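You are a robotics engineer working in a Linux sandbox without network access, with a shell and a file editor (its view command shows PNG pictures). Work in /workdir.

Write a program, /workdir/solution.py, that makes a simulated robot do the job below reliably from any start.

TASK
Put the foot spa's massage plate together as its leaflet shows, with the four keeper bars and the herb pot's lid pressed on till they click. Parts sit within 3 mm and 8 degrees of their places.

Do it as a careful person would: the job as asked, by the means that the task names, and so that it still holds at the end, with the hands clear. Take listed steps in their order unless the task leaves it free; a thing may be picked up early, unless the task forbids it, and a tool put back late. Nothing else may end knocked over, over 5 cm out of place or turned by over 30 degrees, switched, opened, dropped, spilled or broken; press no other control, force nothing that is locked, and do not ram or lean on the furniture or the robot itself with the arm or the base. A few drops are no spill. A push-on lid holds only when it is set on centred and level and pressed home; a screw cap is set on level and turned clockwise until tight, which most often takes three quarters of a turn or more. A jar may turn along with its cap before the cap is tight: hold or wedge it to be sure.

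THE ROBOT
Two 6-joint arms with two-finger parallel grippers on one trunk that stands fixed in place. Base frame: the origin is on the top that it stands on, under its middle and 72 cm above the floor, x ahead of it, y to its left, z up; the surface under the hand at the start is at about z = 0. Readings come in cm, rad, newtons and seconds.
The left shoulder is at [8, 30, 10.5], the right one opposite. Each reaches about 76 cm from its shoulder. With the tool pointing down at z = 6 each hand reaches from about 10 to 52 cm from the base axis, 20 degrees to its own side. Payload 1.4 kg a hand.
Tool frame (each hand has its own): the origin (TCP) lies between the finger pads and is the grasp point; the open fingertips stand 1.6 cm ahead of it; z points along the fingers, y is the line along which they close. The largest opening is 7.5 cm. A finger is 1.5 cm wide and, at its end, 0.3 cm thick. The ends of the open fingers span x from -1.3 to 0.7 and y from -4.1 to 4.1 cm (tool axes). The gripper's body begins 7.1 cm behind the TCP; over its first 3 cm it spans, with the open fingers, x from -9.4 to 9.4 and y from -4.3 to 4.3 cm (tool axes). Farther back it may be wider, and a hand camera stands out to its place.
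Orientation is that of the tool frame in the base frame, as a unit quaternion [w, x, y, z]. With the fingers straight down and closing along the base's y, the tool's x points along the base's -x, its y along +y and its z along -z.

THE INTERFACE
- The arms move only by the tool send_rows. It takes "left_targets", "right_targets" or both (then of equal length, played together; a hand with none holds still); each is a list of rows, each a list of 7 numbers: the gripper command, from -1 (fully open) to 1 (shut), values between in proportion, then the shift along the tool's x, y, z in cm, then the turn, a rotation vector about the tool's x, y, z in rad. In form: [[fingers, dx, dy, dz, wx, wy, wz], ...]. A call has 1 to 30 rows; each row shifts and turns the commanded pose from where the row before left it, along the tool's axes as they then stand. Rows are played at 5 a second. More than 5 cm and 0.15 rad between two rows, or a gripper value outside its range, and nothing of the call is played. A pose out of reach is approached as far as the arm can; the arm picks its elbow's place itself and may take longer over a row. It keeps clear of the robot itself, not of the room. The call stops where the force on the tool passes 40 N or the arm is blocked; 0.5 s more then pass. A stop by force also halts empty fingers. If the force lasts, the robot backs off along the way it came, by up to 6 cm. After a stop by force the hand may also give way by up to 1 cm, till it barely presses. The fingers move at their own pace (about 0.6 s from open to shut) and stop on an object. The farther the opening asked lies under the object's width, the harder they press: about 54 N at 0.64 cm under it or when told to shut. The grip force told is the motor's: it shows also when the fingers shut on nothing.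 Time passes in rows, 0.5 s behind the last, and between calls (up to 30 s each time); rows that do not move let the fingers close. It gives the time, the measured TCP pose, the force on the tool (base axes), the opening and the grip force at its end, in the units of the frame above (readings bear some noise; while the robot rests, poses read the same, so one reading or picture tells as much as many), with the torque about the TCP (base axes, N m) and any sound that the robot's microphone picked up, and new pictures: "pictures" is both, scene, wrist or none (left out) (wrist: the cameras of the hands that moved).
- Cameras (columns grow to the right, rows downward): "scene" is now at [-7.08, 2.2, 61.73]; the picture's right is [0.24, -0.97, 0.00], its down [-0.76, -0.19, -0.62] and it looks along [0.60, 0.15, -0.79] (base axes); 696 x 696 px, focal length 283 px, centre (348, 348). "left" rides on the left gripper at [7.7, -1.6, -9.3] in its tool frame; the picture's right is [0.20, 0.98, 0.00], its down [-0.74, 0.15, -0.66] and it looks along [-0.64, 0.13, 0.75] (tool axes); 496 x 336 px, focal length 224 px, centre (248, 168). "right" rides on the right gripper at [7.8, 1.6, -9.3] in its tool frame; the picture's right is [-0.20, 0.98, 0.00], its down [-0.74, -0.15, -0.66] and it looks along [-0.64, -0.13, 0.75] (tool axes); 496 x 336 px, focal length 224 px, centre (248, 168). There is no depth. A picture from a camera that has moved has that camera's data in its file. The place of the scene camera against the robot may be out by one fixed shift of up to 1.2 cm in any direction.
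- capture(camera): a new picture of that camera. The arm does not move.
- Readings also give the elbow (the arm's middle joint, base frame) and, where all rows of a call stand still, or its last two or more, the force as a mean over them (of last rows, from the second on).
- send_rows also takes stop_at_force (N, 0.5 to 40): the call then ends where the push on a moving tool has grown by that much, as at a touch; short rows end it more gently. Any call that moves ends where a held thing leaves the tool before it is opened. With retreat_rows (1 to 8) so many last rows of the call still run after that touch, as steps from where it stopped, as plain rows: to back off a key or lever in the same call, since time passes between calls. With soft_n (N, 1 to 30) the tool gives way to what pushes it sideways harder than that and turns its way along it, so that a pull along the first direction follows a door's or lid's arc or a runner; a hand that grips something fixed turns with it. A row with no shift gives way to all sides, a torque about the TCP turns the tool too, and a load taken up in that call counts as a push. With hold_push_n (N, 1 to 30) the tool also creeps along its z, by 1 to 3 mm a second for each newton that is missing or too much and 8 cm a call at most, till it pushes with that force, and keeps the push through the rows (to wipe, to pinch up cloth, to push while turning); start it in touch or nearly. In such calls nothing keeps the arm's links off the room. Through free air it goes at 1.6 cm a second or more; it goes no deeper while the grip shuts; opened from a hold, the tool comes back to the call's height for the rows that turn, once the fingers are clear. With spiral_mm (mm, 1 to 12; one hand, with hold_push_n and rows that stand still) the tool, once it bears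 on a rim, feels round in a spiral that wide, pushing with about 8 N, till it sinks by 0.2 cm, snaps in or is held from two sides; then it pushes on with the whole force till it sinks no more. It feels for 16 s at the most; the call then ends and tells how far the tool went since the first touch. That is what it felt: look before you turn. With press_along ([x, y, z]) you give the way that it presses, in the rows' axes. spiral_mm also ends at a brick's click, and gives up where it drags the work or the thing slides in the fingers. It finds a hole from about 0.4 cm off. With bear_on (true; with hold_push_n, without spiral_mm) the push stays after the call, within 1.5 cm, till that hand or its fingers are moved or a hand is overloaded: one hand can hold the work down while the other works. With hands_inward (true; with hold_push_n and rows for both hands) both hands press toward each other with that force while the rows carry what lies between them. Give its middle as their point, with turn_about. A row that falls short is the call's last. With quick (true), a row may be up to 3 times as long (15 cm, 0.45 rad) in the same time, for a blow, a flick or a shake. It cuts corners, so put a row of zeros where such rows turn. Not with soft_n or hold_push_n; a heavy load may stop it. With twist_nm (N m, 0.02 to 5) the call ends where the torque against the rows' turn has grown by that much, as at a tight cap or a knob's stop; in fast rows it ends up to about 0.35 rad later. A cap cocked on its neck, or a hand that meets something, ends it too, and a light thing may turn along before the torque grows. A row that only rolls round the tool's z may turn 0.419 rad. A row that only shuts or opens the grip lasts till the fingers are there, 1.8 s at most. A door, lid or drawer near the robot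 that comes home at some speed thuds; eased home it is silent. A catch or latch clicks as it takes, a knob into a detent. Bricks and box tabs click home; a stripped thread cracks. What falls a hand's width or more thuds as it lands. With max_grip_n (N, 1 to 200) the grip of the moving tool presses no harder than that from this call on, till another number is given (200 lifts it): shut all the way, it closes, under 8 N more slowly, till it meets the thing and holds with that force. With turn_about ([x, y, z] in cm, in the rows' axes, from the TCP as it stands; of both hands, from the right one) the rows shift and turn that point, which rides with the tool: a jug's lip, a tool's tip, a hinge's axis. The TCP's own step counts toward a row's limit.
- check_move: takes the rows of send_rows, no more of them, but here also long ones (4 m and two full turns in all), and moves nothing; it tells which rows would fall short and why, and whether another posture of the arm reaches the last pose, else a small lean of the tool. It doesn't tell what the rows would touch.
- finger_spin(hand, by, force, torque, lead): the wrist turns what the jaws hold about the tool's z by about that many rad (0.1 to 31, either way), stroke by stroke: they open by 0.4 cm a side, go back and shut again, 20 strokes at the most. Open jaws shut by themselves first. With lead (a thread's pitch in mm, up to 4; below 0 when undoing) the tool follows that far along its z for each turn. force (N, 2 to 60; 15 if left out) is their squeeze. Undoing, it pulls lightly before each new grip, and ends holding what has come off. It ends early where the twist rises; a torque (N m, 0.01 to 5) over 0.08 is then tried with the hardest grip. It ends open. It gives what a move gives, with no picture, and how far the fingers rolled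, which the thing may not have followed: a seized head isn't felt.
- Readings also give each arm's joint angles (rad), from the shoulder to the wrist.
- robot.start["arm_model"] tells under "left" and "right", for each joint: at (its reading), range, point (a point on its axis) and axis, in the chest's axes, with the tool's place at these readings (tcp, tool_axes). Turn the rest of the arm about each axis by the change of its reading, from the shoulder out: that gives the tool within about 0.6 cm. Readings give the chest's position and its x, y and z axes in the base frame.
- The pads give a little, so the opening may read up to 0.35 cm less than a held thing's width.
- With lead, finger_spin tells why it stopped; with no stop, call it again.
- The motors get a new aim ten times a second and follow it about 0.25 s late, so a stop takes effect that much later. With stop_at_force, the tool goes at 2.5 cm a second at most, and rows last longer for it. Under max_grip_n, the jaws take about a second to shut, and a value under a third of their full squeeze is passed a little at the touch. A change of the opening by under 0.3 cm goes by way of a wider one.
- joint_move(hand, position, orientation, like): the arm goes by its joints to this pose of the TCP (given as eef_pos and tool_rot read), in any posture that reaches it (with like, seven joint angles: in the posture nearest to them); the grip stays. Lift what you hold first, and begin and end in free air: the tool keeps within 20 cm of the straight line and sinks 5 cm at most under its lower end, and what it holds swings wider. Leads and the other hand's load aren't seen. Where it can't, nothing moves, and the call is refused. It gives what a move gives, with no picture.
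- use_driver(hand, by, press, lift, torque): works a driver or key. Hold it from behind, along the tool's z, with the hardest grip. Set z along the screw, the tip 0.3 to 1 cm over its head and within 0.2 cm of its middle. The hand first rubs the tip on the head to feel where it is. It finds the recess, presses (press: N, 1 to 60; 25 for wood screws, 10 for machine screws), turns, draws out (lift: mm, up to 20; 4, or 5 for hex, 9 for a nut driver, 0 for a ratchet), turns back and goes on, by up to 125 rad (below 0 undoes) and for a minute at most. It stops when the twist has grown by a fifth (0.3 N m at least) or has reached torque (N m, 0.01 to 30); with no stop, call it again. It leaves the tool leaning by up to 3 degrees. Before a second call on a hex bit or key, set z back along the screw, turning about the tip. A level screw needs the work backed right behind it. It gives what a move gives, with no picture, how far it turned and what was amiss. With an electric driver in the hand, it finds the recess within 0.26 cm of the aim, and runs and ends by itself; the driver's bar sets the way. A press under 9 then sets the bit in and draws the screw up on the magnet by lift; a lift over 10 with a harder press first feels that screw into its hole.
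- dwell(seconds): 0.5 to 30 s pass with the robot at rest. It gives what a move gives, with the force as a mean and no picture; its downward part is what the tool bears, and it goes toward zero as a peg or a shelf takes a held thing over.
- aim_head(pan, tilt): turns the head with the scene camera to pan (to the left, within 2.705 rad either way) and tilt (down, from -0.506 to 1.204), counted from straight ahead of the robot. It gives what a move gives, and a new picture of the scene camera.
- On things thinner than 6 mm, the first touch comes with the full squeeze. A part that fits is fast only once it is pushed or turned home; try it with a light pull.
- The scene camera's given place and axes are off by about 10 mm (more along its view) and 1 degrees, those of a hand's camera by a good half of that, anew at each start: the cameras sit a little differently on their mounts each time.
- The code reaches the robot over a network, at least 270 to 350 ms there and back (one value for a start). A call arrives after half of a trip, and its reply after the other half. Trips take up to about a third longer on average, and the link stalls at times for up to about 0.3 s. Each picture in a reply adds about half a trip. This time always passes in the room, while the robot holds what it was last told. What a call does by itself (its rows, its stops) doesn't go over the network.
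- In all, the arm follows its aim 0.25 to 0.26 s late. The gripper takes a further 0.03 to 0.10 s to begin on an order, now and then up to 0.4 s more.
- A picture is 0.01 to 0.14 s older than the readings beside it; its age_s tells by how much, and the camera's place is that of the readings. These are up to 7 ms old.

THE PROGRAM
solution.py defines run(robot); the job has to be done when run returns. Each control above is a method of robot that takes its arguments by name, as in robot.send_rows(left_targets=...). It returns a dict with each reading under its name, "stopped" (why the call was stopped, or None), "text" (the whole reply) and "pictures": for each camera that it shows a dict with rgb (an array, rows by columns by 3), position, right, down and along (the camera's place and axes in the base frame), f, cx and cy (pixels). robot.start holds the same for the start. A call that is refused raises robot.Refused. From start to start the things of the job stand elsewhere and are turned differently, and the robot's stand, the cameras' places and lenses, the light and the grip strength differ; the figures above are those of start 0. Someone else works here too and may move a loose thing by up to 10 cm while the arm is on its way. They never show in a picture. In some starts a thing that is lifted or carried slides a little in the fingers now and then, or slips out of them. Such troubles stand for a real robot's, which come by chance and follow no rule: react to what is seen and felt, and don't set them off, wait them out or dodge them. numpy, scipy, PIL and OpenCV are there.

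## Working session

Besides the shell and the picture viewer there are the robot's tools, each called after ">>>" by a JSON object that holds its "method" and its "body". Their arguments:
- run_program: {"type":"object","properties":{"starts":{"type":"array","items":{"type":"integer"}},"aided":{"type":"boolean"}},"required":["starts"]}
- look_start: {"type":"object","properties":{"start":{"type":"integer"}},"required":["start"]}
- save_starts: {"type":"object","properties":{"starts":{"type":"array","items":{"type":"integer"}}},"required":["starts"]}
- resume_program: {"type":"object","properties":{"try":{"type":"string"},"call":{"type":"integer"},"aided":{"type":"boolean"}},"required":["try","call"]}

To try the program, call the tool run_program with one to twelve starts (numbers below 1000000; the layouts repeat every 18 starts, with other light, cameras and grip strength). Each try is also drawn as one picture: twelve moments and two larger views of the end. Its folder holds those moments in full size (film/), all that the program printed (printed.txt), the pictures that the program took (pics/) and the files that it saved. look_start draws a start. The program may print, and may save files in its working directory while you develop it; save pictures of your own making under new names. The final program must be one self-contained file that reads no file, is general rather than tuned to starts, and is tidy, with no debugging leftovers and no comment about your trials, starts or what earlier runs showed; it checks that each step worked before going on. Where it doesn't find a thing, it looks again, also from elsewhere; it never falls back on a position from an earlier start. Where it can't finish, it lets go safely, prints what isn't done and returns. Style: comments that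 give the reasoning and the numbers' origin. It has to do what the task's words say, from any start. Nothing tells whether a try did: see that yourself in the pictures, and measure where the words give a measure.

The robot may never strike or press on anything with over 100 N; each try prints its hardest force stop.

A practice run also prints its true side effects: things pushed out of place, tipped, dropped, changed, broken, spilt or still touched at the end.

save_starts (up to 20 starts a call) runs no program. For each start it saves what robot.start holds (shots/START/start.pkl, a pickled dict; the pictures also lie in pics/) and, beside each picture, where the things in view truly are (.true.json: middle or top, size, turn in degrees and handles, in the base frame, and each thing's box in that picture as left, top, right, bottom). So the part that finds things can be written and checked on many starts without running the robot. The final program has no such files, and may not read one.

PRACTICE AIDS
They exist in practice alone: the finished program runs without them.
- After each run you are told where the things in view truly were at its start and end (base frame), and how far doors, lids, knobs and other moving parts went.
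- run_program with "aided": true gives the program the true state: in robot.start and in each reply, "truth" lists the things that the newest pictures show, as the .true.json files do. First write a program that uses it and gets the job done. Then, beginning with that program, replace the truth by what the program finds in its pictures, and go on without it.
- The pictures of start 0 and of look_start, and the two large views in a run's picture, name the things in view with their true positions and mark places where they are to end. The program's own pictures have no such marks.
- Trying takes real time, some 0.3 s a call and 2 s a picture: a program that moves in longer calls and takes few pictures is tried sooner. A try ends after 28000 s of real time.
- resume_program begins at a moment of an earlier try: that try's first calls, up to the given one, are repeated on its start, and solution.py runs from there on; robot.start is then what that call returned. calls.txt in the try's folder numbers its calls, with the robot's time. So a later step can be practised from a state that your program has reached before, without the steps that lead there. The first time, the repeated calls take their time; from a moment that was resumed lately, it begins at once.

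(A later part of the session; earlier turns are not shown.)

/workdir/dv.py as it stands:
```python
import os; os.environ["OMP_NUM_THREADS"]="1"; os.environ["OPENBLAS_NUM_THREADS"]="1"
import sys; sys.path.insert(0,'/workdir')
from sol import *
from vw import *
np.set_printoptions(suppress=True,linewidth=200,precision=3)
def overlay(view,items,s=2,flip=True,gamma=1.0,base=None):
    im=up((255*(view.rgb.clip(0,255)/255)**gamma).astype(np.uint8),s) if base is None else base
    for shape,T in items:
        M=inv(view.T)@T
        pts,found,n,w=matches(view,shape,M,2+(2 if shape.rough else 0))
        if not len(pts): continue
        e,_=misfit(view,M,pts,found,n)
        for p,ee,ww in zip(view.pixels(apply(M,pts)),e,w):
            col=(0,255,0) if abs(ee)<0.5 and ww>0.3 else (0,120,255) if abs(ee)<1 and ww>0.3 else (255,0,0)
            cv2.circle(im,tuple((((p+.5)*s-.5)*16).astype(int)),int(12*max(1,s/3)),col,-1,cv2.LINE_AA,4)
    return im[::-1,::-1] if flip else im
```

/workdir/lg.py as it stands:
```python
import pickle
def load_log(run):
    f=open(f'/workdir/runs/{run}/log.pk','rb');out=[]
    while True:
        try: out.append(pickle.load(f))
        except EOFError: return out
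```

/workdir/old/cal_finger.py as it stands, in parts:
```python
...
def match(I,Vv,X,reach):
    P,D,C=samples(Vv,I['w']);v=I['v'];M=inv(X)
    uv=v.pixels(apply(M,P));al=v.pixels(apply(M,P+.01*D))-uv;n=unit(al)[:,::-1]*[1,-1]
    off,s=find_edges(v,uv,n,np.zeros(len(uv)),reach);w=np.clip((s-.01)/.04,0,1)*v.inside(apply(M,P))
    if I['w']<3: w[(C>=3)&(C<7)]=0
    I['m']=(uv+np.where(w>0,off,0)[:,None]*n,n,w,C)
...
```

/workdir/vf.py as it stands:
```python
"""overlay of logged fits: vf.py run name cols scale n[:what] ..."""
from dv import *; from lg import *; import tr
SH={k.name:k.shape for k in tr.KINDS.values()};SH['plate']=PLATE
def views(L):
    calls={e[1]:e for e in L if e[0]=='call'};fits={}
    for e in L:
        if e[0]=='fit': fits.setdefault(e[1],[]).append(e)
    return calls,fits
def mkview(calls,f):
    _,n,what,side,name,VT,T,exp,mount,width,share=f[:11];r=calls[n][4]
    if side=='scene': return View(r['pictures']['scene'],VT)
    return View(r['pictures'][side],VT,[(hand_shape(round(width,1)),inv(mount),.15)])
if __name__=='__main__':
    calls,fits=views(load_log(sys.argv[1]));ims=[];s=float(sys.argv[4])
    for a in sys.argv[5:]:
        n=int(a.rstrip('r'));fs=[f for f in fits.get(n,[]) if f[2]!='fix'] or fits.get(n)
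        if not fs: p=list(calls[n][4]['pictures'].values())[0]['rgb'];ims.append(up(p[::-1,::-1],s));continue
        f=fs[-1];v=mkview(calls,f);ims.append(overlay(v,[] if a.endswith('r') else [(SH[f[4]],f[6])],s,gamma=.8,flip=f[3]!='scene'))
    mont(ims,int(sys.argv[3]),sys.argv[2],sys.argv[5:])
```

>>> {"method": "run_program", "body": {"starts": [0,1,4,5,13,14,15,16], "aided": true}}

```text
start 0: the program ran to its end; ended at 933 s after 399 calls; force stops 0; side effects: none; picture: runs/012_start0/film.png
truly, at the start (base frame, cm): ribbed brown roller middle [51.4, 33.5, 2.6], turned -90.0 degrees; ribbed brown roller middle [39.4, -11.5, 2.6], turned -90.0 degrees; knobbed orange roller middle [51.4, -11.5, 2.6], turned -90.0 degrees; knobbed orange roller middle [39.4, 33.5, 2.6], turned -90.0 degrees; fluted teal roller middle [45.4, 33.5, 2.6], turned -90.0 degrees; fluted teal roller middle [45.4, -11.5, 2.6], turned -90.0 degrees; pumice disc middle [66.7, 36.8, 1.7], turned 164.0 degrees; herb pot middle [30.5, -12.8, 2.3], turned -177.0 degrees; keeper bar middle [10.2, 6.8, 0.6], turned -171.0 degrees; keeper bar middle [23.9, 40.4, 1.3], turned 78.0 degrees; keeper bar middle [17.1, -13.1, 1.1], turned -60.0 degrees; keeper bar middle [16.0, 27.6, 0.6], turned -29.0 degrees; herb pot lid middle [25.3, 32.3, 1.7], turned 133.0 degrees; green t-shirt middle [33.9, -31.0, 2.6]; folded child's t-shirt middle [59.0, -34.0, 3.1], turned -89.0 degrees; massage plate middle [45.3, 11.0, 2.8], turned -90.0 degrees
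truly, at the end (base frame, cm): ribbed brown roller middle [40.4, 19.0, 3.3], turned -90.0 degrees; ribbed brown roller middle [40.3, 3.0, 3.3], turned -90.0 degrees; knobbed orange roller middle [45.4, 2.9, 3.3], turned -90.0 degrees; knobbed orange roller middle [45.2, 19.0, 3.3], turned 90.0 degrees; fluted teal roller middle [50.3, 19.0, 3.3], turned -90.0 degrees; fluted teal roller middle [50.4, 2.9, 3.3], turned -90.0 degrees; pumice disc middle [66.7, 36.8, 1.7], turned 164.0 degrees; herb pot middle [49.3, 10.9, 2.9], turned -155.0 degrees; keeper bar middle [45.3, 15.5, 4.5], turned -90.0 degrees; keeper bar middle [45.3, 22.5, 4.5], turned 90.0 degrees; keeper bar middle [45.3, -0.5, 4.5], turned -90.0 degrees; keeper bar middle [45.3, 6.5, 4.5], turned 90.0 degrees; herb pot lid middle [25.3, 32.3, 1.7], turned 133.0 degrees; yellow t-shirt middle [34.6, 55.4, 3.0]; green t-shirt middle [33.9, -31.0, 2.6]
[60] the brown roller did not go in; lifting it for another try
[229] the keeper bar did not go in; lifting it for another try
[241] the keeper bar did not go in; lifting it for another try
[254] the keeper bar did not go in; lifting it for another try
[379] trouble: the pumice disc is not where it was seen
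[390] trouble: no hand can get a grip on the pumice disc
[394] trouble: no hand can get a grip on the pumice disc
[395] trouble: no hand can get a grip on the pumice disc
[396] trouble: no hand can get a grip on the pumice disc
[397] trouble: no hand can get a grip on the pumice disc
[398] trouble: no hand can get a grip on the pumice disc
[399] trouble: no hand can get a grip on the pumice disc
[399] not done: 1 x pumice disc, 1 x herb pot lid

start 1: the program ran to its end; ended at 849 s after 404 calls; force stops 0; side effects: none; picture: runs/012_start1/film.png
truly, at the start (base frame, cm): ribbed brown roller middle [51.4, 13.5, 2.6], turned -90.0 degrees; ribbed brown roller middle [39.4, -31.5, 2.6], turned -90.0 degrees; knobbed orange roller middle [51.4, -31.5, 2.6], turned -90.0 degrees; knobbed orange roller middle [39.4, 13.5, 2.6], turned -90.0 degrees; fluted teal roller middle [45.4, 13.5, 2.6], turned -90.0 degrees; fluted teal roller middle [45.4, -31.5, 2.6], turned -90.0 degrees; pumice disc middle [12.0, 16.1, 1.7], turned -127.0 degrees; herb pot middle [16.0, -13.4, 1.4], turned 81.0 degrees; keeper bar middle [32.6, -19.7, 1.5], turned 7.0 degrees; keeper bar middle [23.5, -8.7, 1.5], turned 161.0 degrees; keeper bar middle [14.9, -25.5, 0.6], turned 11.0 degrees; keeper bar middle [27.5, 8.2, 1.5], turned -141.0 degrees; herb pot lid middle [10.4, -0.7, 0.8], turned -143.0 degrees; yellow t-shirt middle [34.6, 35.4, 3.0]; massage plate middle [45.3, -9.0, 2.8], turned -90.0 degrees; massage work board middle [38.5, -9.0, 1.4], turned -90.0 degrees
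truly, at the end (base frame, cm): ribbed brown roller middle [40.3, -0.9, 3.3], turned -90.0 degrees; ribbed brown roller middle [40.3, -17.1, 3.3], turned -90.0 degrees; knobbed orange roller middle [45.4, -17.0, 3.3], turned 90.0 degrees; knobbed orange roller middle [45.2, -0.9, 3.3], turned -90.0 degrees; fluted teal roller middle [50.3, -0.9, 3.3], turned -90.0 degrees; fluted teal roller middle [50.3, -16.9, 3.3], turned 90.0 degrees; pumice disc middle [12.0, 16.1, 1.7], turned -127.0 degrees; herb pot middle [16.0, -13.4, 1.4], turned 81.0 degrees; keeper bar middle [45.3, -13.5, 4.5], turned -90.0 degrees; keeper bar middle [45.3, -20.5, 4.5], turned 90.0 degrees; keeper bar middle [14.9, -25.5, 0.6], turned 11.0 degrees; keeper bar middle [45.3, -4.5, 4.5], turned 90.0 degrees; herb pot lid middle [10.4, -0.7, 0.8], turned -143.0 degrees; green t-shirt middle [33.9, -51.0, 2.6]; yellow t-shirt middle [34.6, 35.4, 3.0]
[103] trouble: the orange roller slipped out of the fingers
[110] trouble: no hand can get a grip on the orange roller
[117] trouble: no hand can get a grip on the orange roller
[124] trouble: no hand can get a grip on the orange roller
[291] trouble: no hand can get a grip on the keeper bar
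[307] trouble: no hand can get a grip on the keeper bar
[323] trouble: no hand can get a grip on the keeper bar
[339] trouble: no hand can get a grip on the keeper bar
[355] trouble: no hand can get a grip on the keeper bar
[371] trouble: no hand can get a grip on the keeper bar
[387] trouble: no hand can get a grip on the keeper bar
[403] trouble: no hand can get a grip on the keeper bar
[404] not done: 1 x keeper bar, 1 x herb pot, 1 x pumice disc, 1 x herb pot lid

start 4: the program ran to its end; ended at 921 s after 389 calls; force stops 0; side effects: none; picture: runs/012_start4/film.png
truly, at the start (base frame, cm): ribbed brown roller middle [51.4, 8.5, 2.6], turned -90.0 degrees; ribbed brown roller middle [39.4, -36.5, 2.6], turned -90.0 degrees; knobbed orange roller middle [51.4, -36.5, 2.6], turned -90.0 degrees; knobbed orange roller middle [39.4, 8.5, 2.6], turned -90.0 degrees; fluted teal roller middle [45.4, 8.5, 2.6], turned -90.0 degrees; fluted teal roller middle [45.4, -36.5, 2.6], turned -90.0 degrees; pumice disc middle [24.0, 1.4, 2.6], turned 50.0 degrees; herb pot middle [20.0, -32.1, 1.9], turned 159.0 degrees; keeper bar middle [39.3, -44.2, 0.6], turned 90.0 degrees; keeper bar middle [20.8, -6.7, 1.4], turned 93.0 degrees; keeper bar middle [32.6, -33.5, 1.5], turned 17.0 degrees; keeper bar middle [17.4, -21.8, 1.1], turned -82.0 degrees; herb pot lid middle [14.2, -12.8, 0.8], turned 139.0 degrees; yellow t-shirt middle [34.6, 30.4, 3.0]; massage plate middle [45.3, -14.0, 2.8], turned -90.0 degrees; massage work board middle [38.5, -14.0, 1.4], turned -90.0 degrees
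truly, at the end (base frame, cm): ribbed brown roller middle [40.4, -5.9, 3.3], turned -90.0 degrees; ribbed brown roller middle [40.3, -22.0, 3.3], turned -89.0 degrees; knobbed orange roller middle [45.3, -21.9, 3.3], turned 90.0 degrees; knobbed orange roller middle [45.3, -6.0, 3.3], turned -90.0 degrees; fluted teal roller middle [50.3, -6.0, 3.3], turned -89.0 degrees; fluted teal roller middle [50.4, -21.9, 3.3], turned -90.0 degrees; pumice disc middle [41.3, -14.0, 3.2], turned 168.0 degrees; herb pot middle [49.4, -14.0, 2.9], turned 151.0 degrees; keeper bar middle [45.3, -9.5, 4.5], turned 90.0 degrees; keeper bar middle [45.3, -25.5, 4.5], turned 90.0 degrees; keeper bar middle [45.3, -18.5, 4.5], turned 90.0 degrees; keeper bar middle [45.3, -2.5, 4.5], turned 89.0 degrees; herb pot lid middle [49.4, -14.0, 4.6], turned -45.0 degrees; green t-shirt middle [34.0, -55.8, 2.3]; yellow t-shirt middle [34.6, 30.4, 3.0]
[389] done: all parts are in place, and the bars and the lid clicked

start 5: the program ran to its end; ended at 816 s after 336 calls; force stops 0; side effects: none; picture: runs/012_start5/film.png
truly, at the start (base frame, cm): ribbed brown roller middle [46.4, 18.5, 2.6], turned -90.0 degrees; ribbed brown roller middle [34.4, -26.5, 2.6], turned -90.0 degrees; knobbed orange roller middle [46.4, -26.5, 2.6], turned -90.0 degrees; knobbed orange roller middle [34.4, 18.5, 2.6], turned -90.0 degrees; fluted teal roller middle [40.4, 18.5, 2.6], turned -90.0 degrees; fluted teal roller middle [40.4, -26.5, 2.6], turned -90.0 degrees; pumice disc middle [41.2, 26.5, 2.2], turned -90.0 degrees; herb pot middle [10.5, -0.1, 1.4], turned -167.0 degrees; keeper bar middle [11.7, -11.1, 0.6], turned -157.0 degrees; keeper bar middle [26.5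, 15.5, 1.5], turned -2.0 degrees; keeper bar middle [20.5, -23.5, 1.5], turned -3.0 degrees; keeper bar middle [21.2, 6.9, 1.5], turned 178.0 degrees; herb pot lid middle [13.2, 15.1, 0.8], turned 28.0 degrees; yellow t-shirt middle [29.6, 40.4, 3.0]; green t-shirt middle [28.9, -46.0, 2.6]; folded child's t-shirt middle [54.0, -49.0, 3.1], turned -89.0 degrees
truly, at the end (base frame, cm): ribbed brown roller middle [35.4, 4.0, 3.3], turned -90.0 degrees; ribbed brown roller middle [35.3, -12.0, 3.3], turned -90.0 degrees; knobbed orange roller middle [40.3, -12.1, 3.3], turned 90.0 degrees; knobbed orange roller middle [40.4, 4.0, 3.3], turned -90.0 degrees; fluted teal roller middle [45.4, 4.0, 3.3], turned -90.0 degrees; fluted teal roller middle [45.3, -12.0, 3.3], turned -90.0 degrees; pumice disc middle [36.3, -4.0, 3.2], turned 91.0 degrees; herb pot middle [44.4, -4.1, 2.9], turned 77.0 degrees; keeper bar middle [40.3, -15.5, 4.5], turned 90.0 degrees; keeper bar middle [40.3, 0.5, 4.5], turned 89.0 degrees; keeper bar middle [40.3, -8.5, 4.5], turned -90.0 degrees; keeper bar middle [40.3, 7.5, 4.5], turned -90.0 degrees; herb pot lid middle [44.4, -4.1, 4.6], turned -165.0 degrees; green t-shirt middle [28.9, -46.0, 2.6]; yellow t-shirt middle [29.6, 40.4, 3.0]; folded child's t-shirt middle [54.0, -49.0, 3.1], turned -89.0 degrees
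[336] done: all parts are in place, and the bars and the lid clicked

start 13: the program ran to its end; ended at 1166 s after 468 calls; force stops 0; side effects: none; picture: runs/012_start13/film.png
truly, at the start (base frame, cm): ribbed brown roller middle [51.4, 3.5, 2.6], turned -90.0 degrees; ribbed brown roller middle [39.4, -41.5, 2.6], turned -90.0 degrees; knobbed orange roller middle [51.4, -41.5, 2.6], turned -90.0 degrees; knobbed orange roller middle [39.4, 3.5, 2.6], turned -90.0 degrees; fluted teal roller middle [45.4, 3.5, 2.6], turned -90.0 degrees; fluted teal roller middle [45.4, -41.5, 2.6], turned -90.0 degrees; pumice disc middle [20.6, -12.7, 2.4], turned -81.0 degrees; herb pot middle [16.9, -21.1, 1.4], turned 115.0 degrees; keeper bar middle [21.2, -34.2, 1.4], turned -111.0 degrees; keeper bar middle [18.4, 2.3, 1.1], turned 37.0 degrees; keeper bar middle [35.0, -42.5, 1.5], turned 177.0 degrees; keeper bar middle [22.9, -27.1, 1.5], turned 82.0 degrees; herb pot lid middle [27.4, 10.7, 1.4], turned 96.0 degrees; yellow t-shirt middle [34.6, 25.4, 3.0]; massage plate middle [45.3, -19.0, 2.8], turned -90.0 degrees; massage work board middle [38.5, -19.0, 1.4], turned -90.0 degrees
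truly, at the end (base frame, cm): ribbed brown roller middle [40.3, -10.9, 3.3], turned -90.0 degrees; ribbed brown roller middle [40.3, -26.9, 3.3], turned -90.0 degrees; knobbed orange roller middle [45.3, -26.9, 3.3], turned 90.0 degrees; knobbed orange roller middle [45.3, -11.0, 3.3], turned -90.0 degrees; fluted teal roller middle [50.4, -11.0, 3.3], turned -90.0 degrees; fluted teal roller middle [50.4, -27.0, 3.3], turned 90.0 degrees; pumice disc middle [41.3, -19.0, 3.2], turned 150.0 degrees; herb pot middle [49.4, -19.0, 2.9], turned 53.0 degrees; keeper bar middle [45.3, -7.5, 4.5], turned -90.0 degrees; keeper bar middle [45.3, -30.5, 4.5], turned -90.0 degrees; keeper bar middle [45.3, -23.5, 4.5], turned -90.0 degrees; keeper bar middle [45.3, -14.5, 4.5], turned 89.0 degrees; herb pot lid middle [49.4, -19.0, 4.6], turned 14.0 degrees; green t-shirt middle [33.9, -61.0, 2.6]; yellow t-shirt middle [34.6, 25.4, 3.0]; massage work board middle [38.5, -19.0, 1.4], turned -90.0 degrees
truly, parts that move: flat batteries drawer slides from 0 (shut) to 90 (open) mm: 0 at the start, 0 to 0 on the way, 0 at the end
[48] trouble: the fingers met something beside the brown roller
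[109] trouble: the fingers met something beside the orange roller
[164] trouble: the fingers met something beside the teal roller
[177] trouble: the fingers met something beside the teal roller
[308] trouble: the keeper bar slipped out of the fingers
[387] the pumice disc did not go in; lifting it for another try
[468] done: all parts are in place, and the bars and the lid clicked

start 14: the program ran to its end; ended at 1694 s after 757 calls; force stops 0; side effects: none; picture: runs/012_start14/film.png
truly, at the start (base frame, cm): ribbed brown roller middle [51.4, 23.5, 2.6], turned -90.0 degrees; ribbed brown roller middle [39.4, -21.5, 2.6], turned -90.0 degrees; knobbed orange roller middle [51.4, -21.5, 2.6], turned -90.0 degrees; knobbed orange roller middle [39.4, 23.5, 2.6], turned -90.0 degrees; fluted teal roller middle [45.4, 23.5, 2.6], turned -90.0 degrees; fluted teal roller middle [45.4, -21.5, 2.6], turned -90.0 degrees; pumice disc middle [16.0, -13.5, 1.7], turned -106.0 degrees; herb pot middle [25.0, -6.7, 2.3], turned -79.0 degrees; keeper bar middle [31.5, -18.5, 1.5], turned 3.0 degrees; keeper bar middle [27.6, 22.3, 1.5], turned 171.0 degrees; keeper bar middle [25.5, -18.5, 1.5], turned -3.0 degrees; keeper bar middle [18.4, 21.1, 0.6], turned -168.0 degrees; herb pot lid middle [8.2, -8.8, 0.8], turned 108.0 degrees; green t-shirt middle [33.9, -41.0, 2.6]; yellow t-shirt middle [34.6, 45.4, 3.0]; folded child's t-shirt middle [59.0, -44.0, 3.1], turned -89.0 degrees
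truly, at the end (base frame, cm): ribbed brown roller middle [40.3, 8.9, 3.3], turned 90.0 degrees; ribbed brown roller middle [40.3, -7.1, 3.3], turned -90.0 degrees; knobbed orange roller middle [45.3, -7.1, 3.3], turned 90.0 degrees; knobbed orange roller middle [45.3, 8.9, 3.3], turned -90.0 degrees; fluted teal roller middle [50.4, 8.9, 3.3], turned -90.0 degrees; fluted teal roller middle [50.4, -7.1, 3.3], turned -90.0 degrees; pumice disc middle [16.0, -13.5, 1.7], turned -106.0 degrees; herb pot middle [25.0, -6.7, 2.3], turned -79.0 degrees; keeper bar middle [45.4, -3.6, 4.5], turned -90.0 degrees; keeper bar middle [45.4, 12.4, 4.5], turned -90.0 degrees; keeper bar middle [45.4, -10.6, 4.5], turned -90.0 degrees; keeper bar middle [30.5, 21.1, 1.5], turned -120.0 degrees; herb pot lid middle [8.2, -8.8, 0.8], turned 108.0 degrees; yellow t-shirt middle [34.7, 45.4, 3.0]; green t-shirt middle [33.9, -41.0, 2.6]; folded child's t-shirt middle [59.0, -44.0, 3.1], turned -89.0 degrees
[134] the teal roller did not go in; lifting it for another try
[196] the keeper bar did not go in; lifting it for another try
[283] trouble: the keeper bar is not where it was seen
[392] the keeper bar did not go in; lifting it for another try
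[404] the keeper bar did not go in; lifting it for another try
[418] the keeper bar did not go in; lifting it for another try
[436] trouble: the fingers missed the keeper bar
[479] the keeper bar did not go in; lifting it for another try
[493] the keeper bar did not go in; lifting it for another try
[505] the keeper bar did not go in; lifting it for another try
[537] the keeper bar did not go in; lifting it for another try
[550] the keeper bar did not go in; lifting it for another try
[563] the keeper bar did not go in; lifting it for another try
[596] the keeper bar did not go in; lifting it for another try
[610] the keeper bar did not go in; lifting it for another try
[624] the keeper bar did not go in; lifting it for another try
[654] the keeper bar did not go in; lifting it for another try
[667] the keeper bar did not go in; lifting it for another try
[682] the keeper bar did not go in; lifting it for another try
[714] the keeper bar did not go in; lifting it for another try
[729] the keeper bar did not go in; lifting it for another try
[746] the keeper bar did not go in; lifting it for another try
[757] not done: 1 x keeper bar, 1 x herb pot, 1 x pumice disc, 1 x herb pot lid

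start 15: the program ran to its end; ended at 929 s after 436 calls; force stops 0; side effects: none; picture: runs/012_start15/film.png
truly, at the start (base frame, cm): ribbed brown roller middle [51.4, 13.5, 2.6], turned -90.0 degrees; ribbed brown roller middle [39.4, -31.5, 2.6], turned -90.0 degrees; knobbed orange roller middle [51.4, -31.5, 2.6], turned -90.0 degrees; knobbed orange roller middle [39.4, 13.5, 2.6], turned -90.0 degrees; fluted teal roller middle [45.4, 13.5, 2.6], turned -90.0 degrees; fluted teal roller middle [45.4, -31.5, 2.6], turned -90.0 degrees; pumice disc middle [30.1, 5.4, 2.6], turned 12.0 degrees; herb pot middle [28.1, -19.7, 2.3], turned -157.0 degrees; keeper bar middle [29.9, -30.9, 1.5], turned 134.0 degrees; keeper bar middle [18.8, -13.1, 1.2], turned 92.0 degrees; keeper bar middle [14.2, -28.6, 0.6], turned 6.0 degrees; keeper bar middle [13.1, -3.0, 0.6], turned 163.0 degrees; herb pot lid middle [24.7, 11.6, 1.7], turned 103.0 degrees; yellow t-shirt middle [34.6, 35.4, 3.0]; massage plate middle [45.3, -9.0, 2.8], turned -90.0 degrees; massage work board middle [38.5, -9.0, 1.4], turned -90.0 degrees
truly, at the end (base frame, cm): ribbed brown roller middle [40.2, -1.0, 3.3], turned 90.0 degrees; ribbed brown roller middle [40.2, -17.0, 3.3], turned -90.0 degrees; knobbed orange roller middle [45.2, -17.0, 3.3], turned -90.0 degrees; knobbed orange roller middle [45.2, -1.0, 3.3], turned -90.0 degrees; fluted teal roller middle [50.3, -0.9, 3.3], turned -90.0 degrees; fluted teal roller middle [50.2, -17.0, 3.3], turned 90.0 degrees; pumice disc middle [30.1, 5.4, 2.6], turned 11.0 degrees; herb pot middle [28.1, -19.7, 2.3], turned -157.0 degrees; keeper bar middle [45.3, -4.5, 4.5], turned 90.0 degrees; keeper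 bar middle [45.3, -20.5, 4.5], turned 90.0 degrees; keeper bar middle [11.4, -32.8, 0.6], turned 13.0 degrees; keeper bar middle [45.3, -13.5, 4.5], turned 90.0 degrees; herb pot lid middle [24.7, 11.6, 1.7], turned 103.0 degrees; green t-shirt middle [33.9, -51.0, 2.6]; yellow t-shirt middle [34.6, 35.4, 3.0]; folded child's t-shirt middle [59.0, -54.0, 3.1], turned -89.0 degrees
[249] trouble: stopped in row 30 (right hand): the arm was blocked (arm near the robot's body); the commanded pose is now the measured one
[276] trouble: stopped in row 15 (right hand): the arm was blocked (arm near the robot's body); the commanded pose is now the measured one
[292] trouble: no hand can get a grip on the keeper bar
[308] trouble: no hand can get a grip on the keeper bar
[363] trouble: no hand can get a grip on the keeper bar
[415] trouble: no hand can get a grip on the keeper bar
[426] trouble: the keeper bar is not where it was seen
[435] trouble: the right hand fell short
[436] not done: 1 x keeper bar, 1 x herb pot, 1 x pumice disc, 1 x herb pot lid

start 16: the program ran to its end; ended at 930 s after 372 calls; force stops 0; side effects: none; picture: runs/012_start16/film.png
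truly, at the start (base frame, cm): ribbed brown roller middle [51.4, 3.5, 2.6], turned -90.0 degrees; ribbed brown roller middle [39.4, -41.5, 2.6], turned -90.0 degrees; knobbed orange roller middle [51.4, -41.5, 2.6], turned -90.0 degrees; knobbed orange roller middle [39.4, 3.5, 2.6], turned -90.0 degrees; fluted teal roller middle [45.4, 3.5, 2.6], turned -90.0 degrees; fluted teal roller middle [45.4, -41.5, 2.6], turned -90.0 degrees; pumice disc middle [22.7, -14.0, 2.6], turned -1.0 degrees; herb pot middle [16.8, -20.6, 1.4], turned 147.0 degrees; keeper bar middle [13.7, -43.4, 0.6], turned 143.0 degrees; keeper bar middle [31.5, 0.5, 1.5], turned -2.0 degrees; keeper bar middle [27.9, -42.6, 1.5], turned 169.0 degrees; keeper bar middle [21.4, 0.4, 1.4], turned -30.0 degrees; herb pot lid middle [30.1, -24.1, 1.7], turned -117.0 degrees; yellow t-shirt middle [34.6, 25.4, 3.0]; massage plate middle [45.3, -19.0, 2.8], turned -90.0 degrees; massage work board middle [38.5, -19.0, 1.4], turned -90.0 degrees
truly, at the end (base frame, cm): ribbed brown roller middle [40.4, -10.9, 3.3], turned -90.0 degrees; ribbed brown roller middle [40.3, -26.9, 3.3], turned -90.0 degrees; knobbed orange roller middle [45.3, -27.0, 3.3], turned -90.0 degrees; knobbed orange roller middle [45.3, -11.0, 3.3], turned -90.0 degrees; fluted teal roller middle [50.3, -11.1, 3.3], turned -90.0 degrees; fluted teal roller middle [50.3, -27.0, 3.3], turned 90.0 degrees; pumice disc middle [22.7, -14.0, 2.6], turned -1.0 degrees; herb pot middle [16.8, -20.6, 1.4], turned 147.0 degrees; keeper bar middle [13.7, -43.4, 0.6], turned 143.0 degrees; keeper bar middle [45.3, -14.5, 4.5], turned -91.0 degrees; keeper bar middle [45.3, -23.5, 4.5], turned -90.0 degrees; keeper bar middle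 [45.3, -30.5, 4.5], turned -90.0 degrees; herb pot lid middle [30.1, -24.1, 1.7], turned -117.0 degrees; green t-shirt middle [33.5, -59.9, 1.9]; yellow t-shirt middle [34.6, 25.4, 3.0]; massage work board middle [38.5, -19.0, 1.4], turned -90.0 degrees
truly, parts that move: flat batteries drawer slides from 0 (shut) to 90 (open) mm: 0 at the start, 0 to 0 on the way, 0 at the end
[74] trouble: the fingers met something beside the orange roller
[268] trouble: the fingers missed the keeper bar
[279] trouble: the fingers missed the keeper bar
[291] trouble: the fingers missed the keeper bar
[303] trouble: the fingers missed the keeper bar
[315] trouble: the fingers missed the keeper bar
[337] trouble: the fingers missed the keeper bar
[353] trouble: the fingers missed the keeper bar
[371] trouble: the fingers missed the keeper bar
[372] not done: 1 x keeper bar, 1 x herb pot, 1 x pumice disc, 1 x herb pot lid
```

```bash
cd /workdir; cat > nt.sh <<'E'
# nt.sh run from to : notes between two call numbers
awk -v a=$2 -v b=$3 '{if (match($0,/^ *\[?[0-9]+ /)) {s=substr($0,RSTART,RLENGTH); gsub(/[^0-9]/,"",s); n=s+0} if(n>=a && n<=b) print substr($0,1,170)}' /workdir/runs/$1/notes.txt
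E
bash nt.sh 012_start13 0 62; cat > cl.py <<'E'
"""cl.py run a b: calls"""
from lg import *; import sys,numpy as np
for e in load_log(sys.argv[1]):
    if e[0]=='call' and int(sys.argv[2])<=e[1]<=int(sys.argv[3]):
        kw,r=e[3],e[4];d='left' if 'left_targets' in kw else 'right'
        if e[2]!='send_rows': print(e[1],e[2],r['text'][:200] if e[2]=='check_move' else '');continue
        print(e[1],d[0],len(kw[d+'_targets']),r[d+'_eef_pos'],r[d+'_force'],r[d+'_gripper_width'],np.sum(kw[d+'_targets'],axis=0)[1:4].round(2),r.get('heard',''),r['stopped'] or '')
E
python3 cl.py 012_start13 40 50;python3 cl.py 012_start16 69 75
```

```text
  3 spot brown[52.9 2.7 2.4] brown[40.8 -43.1 2.4] orange[52.9 -43.1 2.4] orange[40.6 2.7 2.4] teal[47.2 -43.1 2.4] teal[46.7 2.7 2.4] pot[18.6 -22.3 1.4] lid[28.7 9.7 1.
4 t7 CALIBRATE
   6 fix r 0.80/650 (9.6 -9.6 0.6 | -0.9 -0.8 2.5)
   8 fix r 0.81/435 (1.5 -1.5 -0.6 | -0.6 0.2 -0.2)
   10 fix r 0.82/426 (-0.2 -0.2 0.4 | 0.3 0.2 0.0)
   13 fix r 0.00/0 NO
   13 sight brown roller 0.93/56 (-3.4 6.5 1.6 | 0.0 -0.0 0.1)[40.5 -42.5 2.6]
14 t46 TAKE brown roller right [40.5 -42.5 2.6] tilt 6 pitch 5 side -2 roll 66
   settled in 2 (0.4 0.8 -0.5 | -0.3 -0.1 0.5)
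   width 2.88
   21 fix r 0.88/281 (0.7 -0.5 -0.0 | 0.1 0.1 0.0)
   21 hand 0.94/64 (0.2 -0.0 -0.5 | 0.0 0.4 -0.1)
   settled in 2 (0.4 0.4 -0.6 | 0.1 -0.0 -0.0)
   24 fix r 0.90/273 (-0.0 -0.5 0.9 | 0.1 -0.1 -0.2)
   24 hand 0.91/64 (0.1 0.0 -0.2 | 0.0 0.3 0.0)
  24 lower [41.5 -28.0 3.2] tilt 6 pitch 5 side 1 roll 91 (0.4 0.0 27.3 | 0.4 -0.0 -0.2)
   lowered in 2 (-0.7 0.8 -0.1 | 0.4 -0.2 -0.5) [-0.7, -2.4, 8.1] True
   31 fix r 0.88/330 (-0.1 0.8 -0.5 | 0.1 0.1 0.2)
   31 check 0.98/49 (-0.5 -0.3 -2.0 | -0.7 0.0 -0.6) True
33 t88 CALIBRATE
   36 fix l 0.83/709 (8.7 -9.7 -5.6 | 1.8 -1.2 -2.0)
   38 fix l 0.81/594 (1.0 -1.0 1.5 | -0.4 -0.2 0.5)
   40 fix l 0.88/441 (2.7 1.6 -0.4 | 0.1 0.5 0.7)
   43 fix l 0.86/426 (4.3 0.1 2.8 | -0.1 -0.4 0.6)
   43 sight brown roller 0.94/52 (-1.8 -3.0 0.8 | -0.1 0.0 -1.0)[52.7 2.4 2.5]
44 t121 TAKE brown roller left [52.7 2.4 2.5] tilt 18 pitch 18 side 7 roll 57
   settled in 3 (-0.5 0.3 -1.1 | 0.1 -0.1 -0.3)
48 t133 >> trouble: the fingers met something beside the brown roller
48 t133 RECOVER
  53 spot brown[52.9 2.7 2.4] orange[52.9 -43.1 2.4] orange[40.6 2.7 2.4] teal[46.7 -42.9 2.4] teal[46.7 2.7 2.4] pot[18.6 -22.3 1.4] lid[28.7 9.7 1.7] bar[36.4 -43.4 1.5
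   56 fix l 0.82/399 (0.5 0.9 -0.0 | -0.1 0.1 0.2)
   56 sight brown roller 0.92/51 (-1.6 -3.2 0.8 | -0.1 0.0 -1.2)[52.8 2.4 2.5]
57 t163 TAKE brown roller left [52.8 2.4 2.5] tilt 19 pitch 19 side -3 roll 56
   settled in 1 (-1.0 -0.8 1.1 | 0.1 0.8 -0.3)
   width 2.85
40 l 1 [41.32, -18.19, 11.53] [-0.4, -0.2, 0.4] 7.51 [-0.  0.  0.]  
41 check_move every row is in reach
42 l 13 [51.15, 4.41, 8.49] [0.1, -0.2, 0.4] 7.51 [24.86 -1.56 -2.75]  
43 l 1 [51.15, 4.41, 8.47] [-0.1, 1.5, 0.9] 7.51 [-0.  0. -0.]  
44 check_move every row is in reach
45 l 7 [50.64, 4.08, 6.62] [1.1, 0.3, -0.4] 4.1 [ 0.11 -0.64  1.57]  
46 l 6 [50.57, 4.05, 5.92] [5.2, -2.1, 0.3] 4.1 [-0.07 -0.07  0.31]  
47 l 7 [50.58, 3.96, 6.23] [5.7, -3.1, 1.3] 4.1 [-0.22  0.14 -0.35]  
48 l 11 [51.22, 3.55, 3.84] [0.2, -0.6, 1.2] 4.1 [0.71 0.04 2.87]  
49 l 4 [51.31, 3.59, 3.7] [0.6, -0.4, 2.1] 4.68 [0. 0. 0.]  
50 l 10 [51.56, 3.28, 8.75] [-6.0, 3.4, -2.3] 4.68 [-1.5   1.1  -4.46]  
69 r 26 [51.27, -42.31, 6.93] [5.5, -2.0, 1.3] 7.45 [-37.74   0.43   7.85]  
70 r 1 [51.26, -42.33, 6.9] [5.3, -0.8, -0.1] 7.45 [ 0. -0.  0.]  
71 check_move every row is in reach
72 r 6 [50.75, -42.18, 6.41] [-1.0, 0.1, -1.1] 4.09 [-0.03  0.54  0.49]  
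73 r 7 [51.06, -42.1, 6.8] [4.2, -0.6, 1.6] 4.09 [ 0.02 -0.28 -0.39]  
74 r 12 [51.39, -42.16, 4.25] [-1.3, -0.3, 1.0] 4.09 [-0.21  0.02  3.02]  
75 r 4 [51.44, -42.15, 4.2] [-0.4, -0.1, 0.8] 4.72 [-0. -0.  0.]  
```

```bash
cd /workdir; bash nt.sh 012_start0 44 72; echo ...; bash nt.sh 012_start0 208 292; echo ...; bash nt.sh 012_start0 350 396
```

```text
44 t123 TAKE brown roller right [38.8 -10.2 2.6] tilt 7 pitch 3 side -8 roll -58
   settled in 2 (-0.2 -0.3 -0.6 | -0.1 -0.1 -0.1)
   width 2.89
   51 fix r 0.91/496 (-1.5 0.7 -0.5 | 0.2 0.0 -0.0)
   51 hand 0.92/66 (0.4 0.2 -0.4 | 0.1 0.9 1.1)
   settled in 3 (0.5 0.3 1.6 | 0.1 -0.3 0.1)
   55 fix r 0.91/429 (0.7 -0.5 -0.6 | -0.2 -0.1 -0.0)
   55 hand 0.96/66 (-1.7 -0.2 3.5 | 0.1 -5.4 0.0)
   settled in 1 (-0.7 0.5 -1.0 | 0.3 0.6 1.1)
   57 fix r 0.88/409 (0.5 -0.9 -0.4 | -0.0 0.0 -0.1)
   57 hand 0.94/66 (0.0 0.0 -0.1 | -0.0 0.4 0.1)
  57 lower [39.4 4.3 3.2] tilt 7 pitch 6 side 0 roll -41 (-0.2 -0.2 25.7 | 0.0 0.0 0.8)
   lowered in 3 (1.5 -1.0 5.7 | -0.4 -1.6 0.1) [0.3, 3.3, 14.1] FAILED
60 t159 >> the brown roller did not go in; lifting it for another try
   63 fix r 0.88/458 (-0.4 0.2 -1.0 | -0.0 0.1 0.0)
   63 hand 0.91/68 (1.2 0.1 -3.2 | -0.4 16.7 -1.1)
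   65 fix r 0.92/475 (1.0 -0.9 -0.5 | -0.2 -0.0 -0.2)
   65 hand 0.77/68 (0.0 -0.0 -0.2 | -0.2 -0.1 -0.6)
   settled in 3 (-0.1 0.5 2.8 | 0.2 -0.2 0.0)
   69 fix r 0.90/469 (0.6 -0.5 0.5 | 0.1 -0.2 -0.0)
   69 hand 0.81/68 (-0.0 -0.1 0.1 | 0.0 0.1 0.0)
   settled in 4 (-1.0 0.8 0.6 | -0.0 0.0 -0.0)
...
   209 fix l 0.89/85 (0.5 0.9 0.3 | 0.0 -0.3 0.1)
   209 sight keeper bar 0.90/103 (-1.4 -3.7 3.4 | 0.1 -0.5 -1.1)[9.2 7.5 0.9]
210 t508 TAKE keeper bar left [9.2 7.5 0.9] tilt 7 pitch 4 side 1 roll 8
   settled in 2 (-0.1 -0.6 1.2 | -0.3 -0.1 -0.0)
   width 1.13
   217 fix l 0.81/430 (-0.0 0.5 -0.4 | -0.2 -0.3 0.0)
   217 hand 0.88/36 (-2.3 -0.4 1.1 | 0.5 0.1 0.1)
   settled in 1 (-0.9 0.4 -0.6 | -0.2 0.7 -0.1)
   219 fix l 0.82/420 (0.0 0.3 -0.4 | -0.1 0.1 -0.1)
   219 hand 0.82/39 (2.9 0.0 0.0 | 0.6 -1.8 0.3)
   settled in 1 (0.9 0.3 2.3 | -0.1 -0.4 -0.2)
   221 fix l 0.83/409 (0.0 -0.3 0.4 | 0.0 0.0 0.1)
   221 hand 0.80/39 (-0.9 0.0 0.0 | 0.2 1.3 -0.3)
   settled in 3 (0.4 -0.3 2.1 | 0.1 -0.1 0.1)
  224 lower [44.1 16.8 4.4] tilt 7 pitch 2 side -3 roll -17 (0.4 -0.3 15.1 | 0.1 -0.1 0.1)
   lowered in 5 (-2.0 0.1 -1.5 | -0.1 -0.7 0.1) [-0.8, -0.3, 30.2] FAILED
229 t551 >> the keeper bar did not go in; lifting it for another try
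   232 fix l 0.84/438 (-0.7 -0.9 -0.4 | -0.1 -0.2 -0.3)
   232 hand 0.86/39 (1.4 0.1 0.2 | -0.4 -0.2 0.2)
   settled in 2 (-0.4 -0.2 -1.4 | 0.3 0.3 0.1)
   235 fix l 0.82/406 (0.6 1.4 -0.2 | -0.1 0.0 0.3)
   235 hand 0.81/39 (-0.0 0.0 -0.1 | -0.2 -0.1 0.0)
   settled in 1 (-0.3 -0.5 -0.4 | -0.2 0.2 0.2)
  236 lower [44.1 16.8 4.5] tilt 6 pitch 2 side -2 roll -17 (-0.3 -0.5 12.6 | -0.2 0.2 0.2)
   lowered in 5 (-1.9 -0.5 0.1 | -0.7 -0.8 -0.1) [-0.4, 1.2, 26.6] FAILED
241 t574 >> the keeper bar did not go in; lifting it for another try
   244 fix l 0.86/422 (-0.5 -0.2 -0.6 | -0.1 -0.1 -0.1)
   244 hand 0.84/39 (-0.4 0.0 0.0 | -0.0 -0.8 0.0)
   settled in 1 (-0.7 0.0 2.2 | -0.0 0.3 0.1)
   246 fix l 0.83/404 (-0.2 -0.7 0.2 | 0.1 -0.0 -0.1)
   246 hand 0.86/39 (0.1 -0.1 -0.1 | 0.3 0.1 -0.0)
   settled in 3 (0.1 0.5 -0.7 | -0.1 -0.0 0.1)
  249 lower [44.1 16.8 4.5] tilt 6 pitch 1 side -2 roll -17 (0.1 0.5 12.3 | -0.1 -0.0 0.1)
   lowered in 5 (-0.8 -1.0 0.1 | -0.5 -1.2 -0.1) [1.4, 0.2, 27.6] FAILED
254 t600 >> the keeper bar did not go in; lifting it for another try
255 t603 SET_DOWN
   257 fix l 0.83/132 (0.4 1.2 0.2 | 0.1 0.0 0.2)
   settled in 2 (0.5 0.1 -1.2 | 0.1 -0.0 0.5)
   267 fix l 0.80/348 (0.0 0.1 -0.1 | 0.2 -0.0 -0.1)
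   267 sight keeper bar 0.96/103 (2.6 -1.9 0.7 | -0.8 0.3 0.2)[27.3 19.8 1.5]
268 t626 TAKE keeper bar left [27.3 19.8 1.5] tilt 7 pitch 3 side 2 roll 8
   settled in 1 (-1.0 -0.1 -0.8 | 0.5 0.5 0.5)
   width 1.1
   274 fix l 0.85/452 (-0.5 -1.3 -0.4 | -0.2 -0.1 -0.2)
   274 hand 0.88/39 (-0.4 -0.1 0.3 | -0.3 0.4 0.1)
   settled in 3 (-0.5 0.2 1.9 | 0.1 -0.2 0.1)
   278 fix l 0.83/416 (0.1 0.2 -0.3 | -0.0 0.1 -0.0)
   278 hand 0.80/39 (0.2 -0.1 0.1 | 0.3 0.5 -0.1)
  278 lower [44.1 16.8 4.5] tilt 8 pitch 3 side -2 roll -16 (-0.2 0.3 14.7 | -0.3 0.4 0.1)
    [279 t654.3] heard: snap
   lowered in 1 (-0.5 -0.7 -0.9 | -0.4 0.1 -0.0) [4.9, -0.8, 6.4] True
   284 fix l 0.66/456 (0.3 0.8 -0.2 | 0.2 -0.0 0.1)
   284 check 0.95/84 (0.2 0.5 0.1 | 5.3 -0.3 0.3) True
   288 fix r 0.63/38 NO
   288 sight keeper bar 1.00/103 (-0.7 0.9 -3.0 | 0.1 -5.0 1.0)[16.5 -12.2 1.1]
289 t677 TAKE keeper bar right [16.5 -12.2 1.1] tilt 19 pitch 13 side 10 roll 35
   settled in 2 (-0.3 1.0 0.3 | -0.2 0.1 0.4)
   width 1.07
...
   351 fix l 0.76/518 (-0.5 0.0 0.2 | -0.1 -0.1 -0.0)
   351 check 0.93/103 (-3.8 0.1 1.7 | 4.4 -0.8 0.2) NO
   354 fix l 0.00/0 NO
   354 sight herb pot 0.92/128 (-1.6 -1.7 0.0 | 0.0 -0.1 0.0)[29.9 -11.8 2.3]
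355 t826 TAKE herb pot left [29.9 -11.8 2.3] tilt 21 pitch 18 side -1 roll -0
   settled in 2 (0.9 0.1 -0.8 | 0.2 0.2 -0.3)
   width 3.76
   362 fix l 0.90/293 (0.8 0.7 -1.3 | 0.2 -0.0 0.1)
   362 hand 0.82/107 (-0.9 -0.2 -0.9 | 0.9 0.7 -0.4)
   settled in 2 (0.3 0.5 0.7 | -0.1 0.1 -0.1)
   365 fix l 0.81/267 (0.1 0.2 -0.1 | -0.1 0.0 -0.2)
   365 hand 0.84/108 (0.2 -0.0 -0.2 | 0.2 0.1 -0.1)
   settled in 2 (-0.2 0.4 -0.3 | -0.2 -0.0 0.2)
  367 lower [48.2 12.4 2.9] tilt 22 pitch 18 side 1 roll 9 (-0.2 0.4 11.7 | -0.2 -0.0 0.2)
   lowered in 1 (1.3 0.6 1.4 | -0.1 -0.4 0.3) [-0.1, 0.5, 1.5] True
   373 fix l 0.70/367 (-0.8 -1.8 -0.3 | -0.1 -0.0 -0.1)
   373 check 0.90/113 (-0.5 -0.3 0.4 | 0.2 0.5 0.0) True
373 t866 SEARCH
   376 fix r 0.00/0 NO
  376 spot pumice[13.5 -36.0 1.7] | missing
   379 fix r 0.00/0 NO
   379 sight pumice disc 0.10/91 NO
379 t885 >> trouble: the pumice disc is not where it was seen
379 t885 RECOVER
  383 spot lid[24.2 33.7 1.7] | missing pumice disc
383 t893 SEARCH
   385 fix r 0.00/0 NO
  385 spot | missing pumice disc
   387 fix r 0.84/429 (-0.2 -0.3 -1.3 | 0.1 0.0 -0.1)
  387 spot | missing pumice disc
   390 fix l 0.83/512 (1.0 1.0 -0.6 | 0.2 0.0 -0.0)
  390 spot pumice[68.7 39.6 1.7] | missing
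390 t915 >> trouble: no hand can get a grip on the pumice disc
390 t915 RECOVER
  394 spot lid[24.2 33.7 1.7] | missing pumice disc
394 t924 >> trouble: no hand can get a grip on the pumice disc
394 t924 RECOVER
  395 spot lid[24.2 33.7 1.7] | missing pumice disc
395 t924 >> trouble: no hand can get a grip on the pumice disc
395 t924 RECOVER
  396 spot lid[24.2 33.7 1.7] | missing pumice disc
396 t924 >> trouble: no hand can get a grip on the pumice disc
396 t924 RECOVER
```

```bash
cd /workdir; python3 vf.py 012_start0 a 3 1.2 209 221 232 244 246 278; python3 cl.py 012_start0 222 242;python3 cl.py 012_start0 278 280
```

```text
222 l 6 [42.75, 15.9, 6.84] [3.7, -2.1, 1.1] 1.14 [ 0.23 -0.02  0.35]  
223 l 7 [42.7, 16.04, 7.17] [-0.6, 0.7, -1.2] 1.14 [-0.03  0.07 -0.32]  
224 l 6 [42.81, 15.92, 7.37] [1.5, -1.0, 0.5] 1.14 [-0.08 -0.08  0.01]  
225 l 9 [42.8, 15.88, 6.35] [1.4, -0.3, 20.0] 1.14 [ 0.14 -0.07  1.81]  
226 l 3 [42.76, 15.89, 6.27] [1.4, -0.1, 23.3] 1.14 [ 0.02 -0.02  0.3 ]  
227 l 3 [42.67, 15.91, 6.15] [-0.4, 0.8, 26.4] 1.14 [ 0.02 -0.02  0.3 ]  
228 l 3 [42.62, 15.96, 5.98] [0.6, -0.2, 27.9] 1.14 [ 0.02 -0.02  0.3 ]  
229 l 3 [42.57, 15.96, 5.69] [-0.8, -0.3, 30.2] 1.14 [ 0.02 -0.02  0.4 ]  
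230 l 11 [43.14, 15.82, 8.71] [-3.8, 1.5, -1.5] 1.14 [-0.25  0.25 -4.6 ]  
231 l 4 [43.11, 15.97, 8.95] [-4.4, 1.1, -1.6] 1.14 [ 0.04  0.11 -0.23]  
232 l 1 [43.11, 15.97, 8.95] [-4.0, 0.5, -1.9] 1.14 [-0.  0.  0.]  
233 l 7 [43.02, 16.19, 7.13] [-0.9, -0.3, 0.3] 1.14 [-0.12  0.    1.89]  
234 l 7 [42.94, 16.04, 7.09] [1.5, 0.4, 0.0] 1.14 [ 0.03 -0.12 -0.1 ]  
235 l 1 [42.94, 16.04, 7.09] [1.8, -0.7, 0.5] 1.14 [0. 0. 0.]  
236 l 7 [42.89, 15.88, 7.2] [3.7, -1.8, 1.0] 1.14 [ 0.01 -0.1  -0.15]  
237 l 8 [42.99, 15.82, 6.41] [3.0, -0.5, 14.7] 1.14 [0.05 0.   1.56]  
238 l 3 [42.92, 15.81, 6.32] [3.2, 0.1, 20.0] 1.14 [ 0.02 -0.01  0.3 ]  
239 l 3 [42.92, 15.81, 6.27] [0.9, 0.1, 22.4] 1.14 [ 0.02 -0.01  0.3 ]  
240 l 3 [42.77, 15.83, 6.13] [0.2, 0.7, 25.6] 1.14 [ 0.02 -0.01  0.3 ]  
241 l 3 [42.73, 15.87, 5.91] [-0.4, 1.2, 26.6] 1.14 [ 0.02 -0.01  0.4 ]  
242 l 11 [43.13, 15.76, 8.9] [-2.2, 1.8, -1.8] 1.14 [-0.25  0.16 -4.6 ]  
278 l 1 [42.85, 16.13, 7.22] [1.3, -1.4, 0.5] 1.13 [0. 0. 0.]  
279 l 9 [42.82, 16.02, 5.65] [4.9, -0.8, 6.4] 1.13 [ 0.1  -0.1   1.77] snap 
280 l 2 [42.9, 16.1, 5.68] [-1.9, 0.3, 0.6] 1.13 [ 0.03 -0.06 -0.21]  
```

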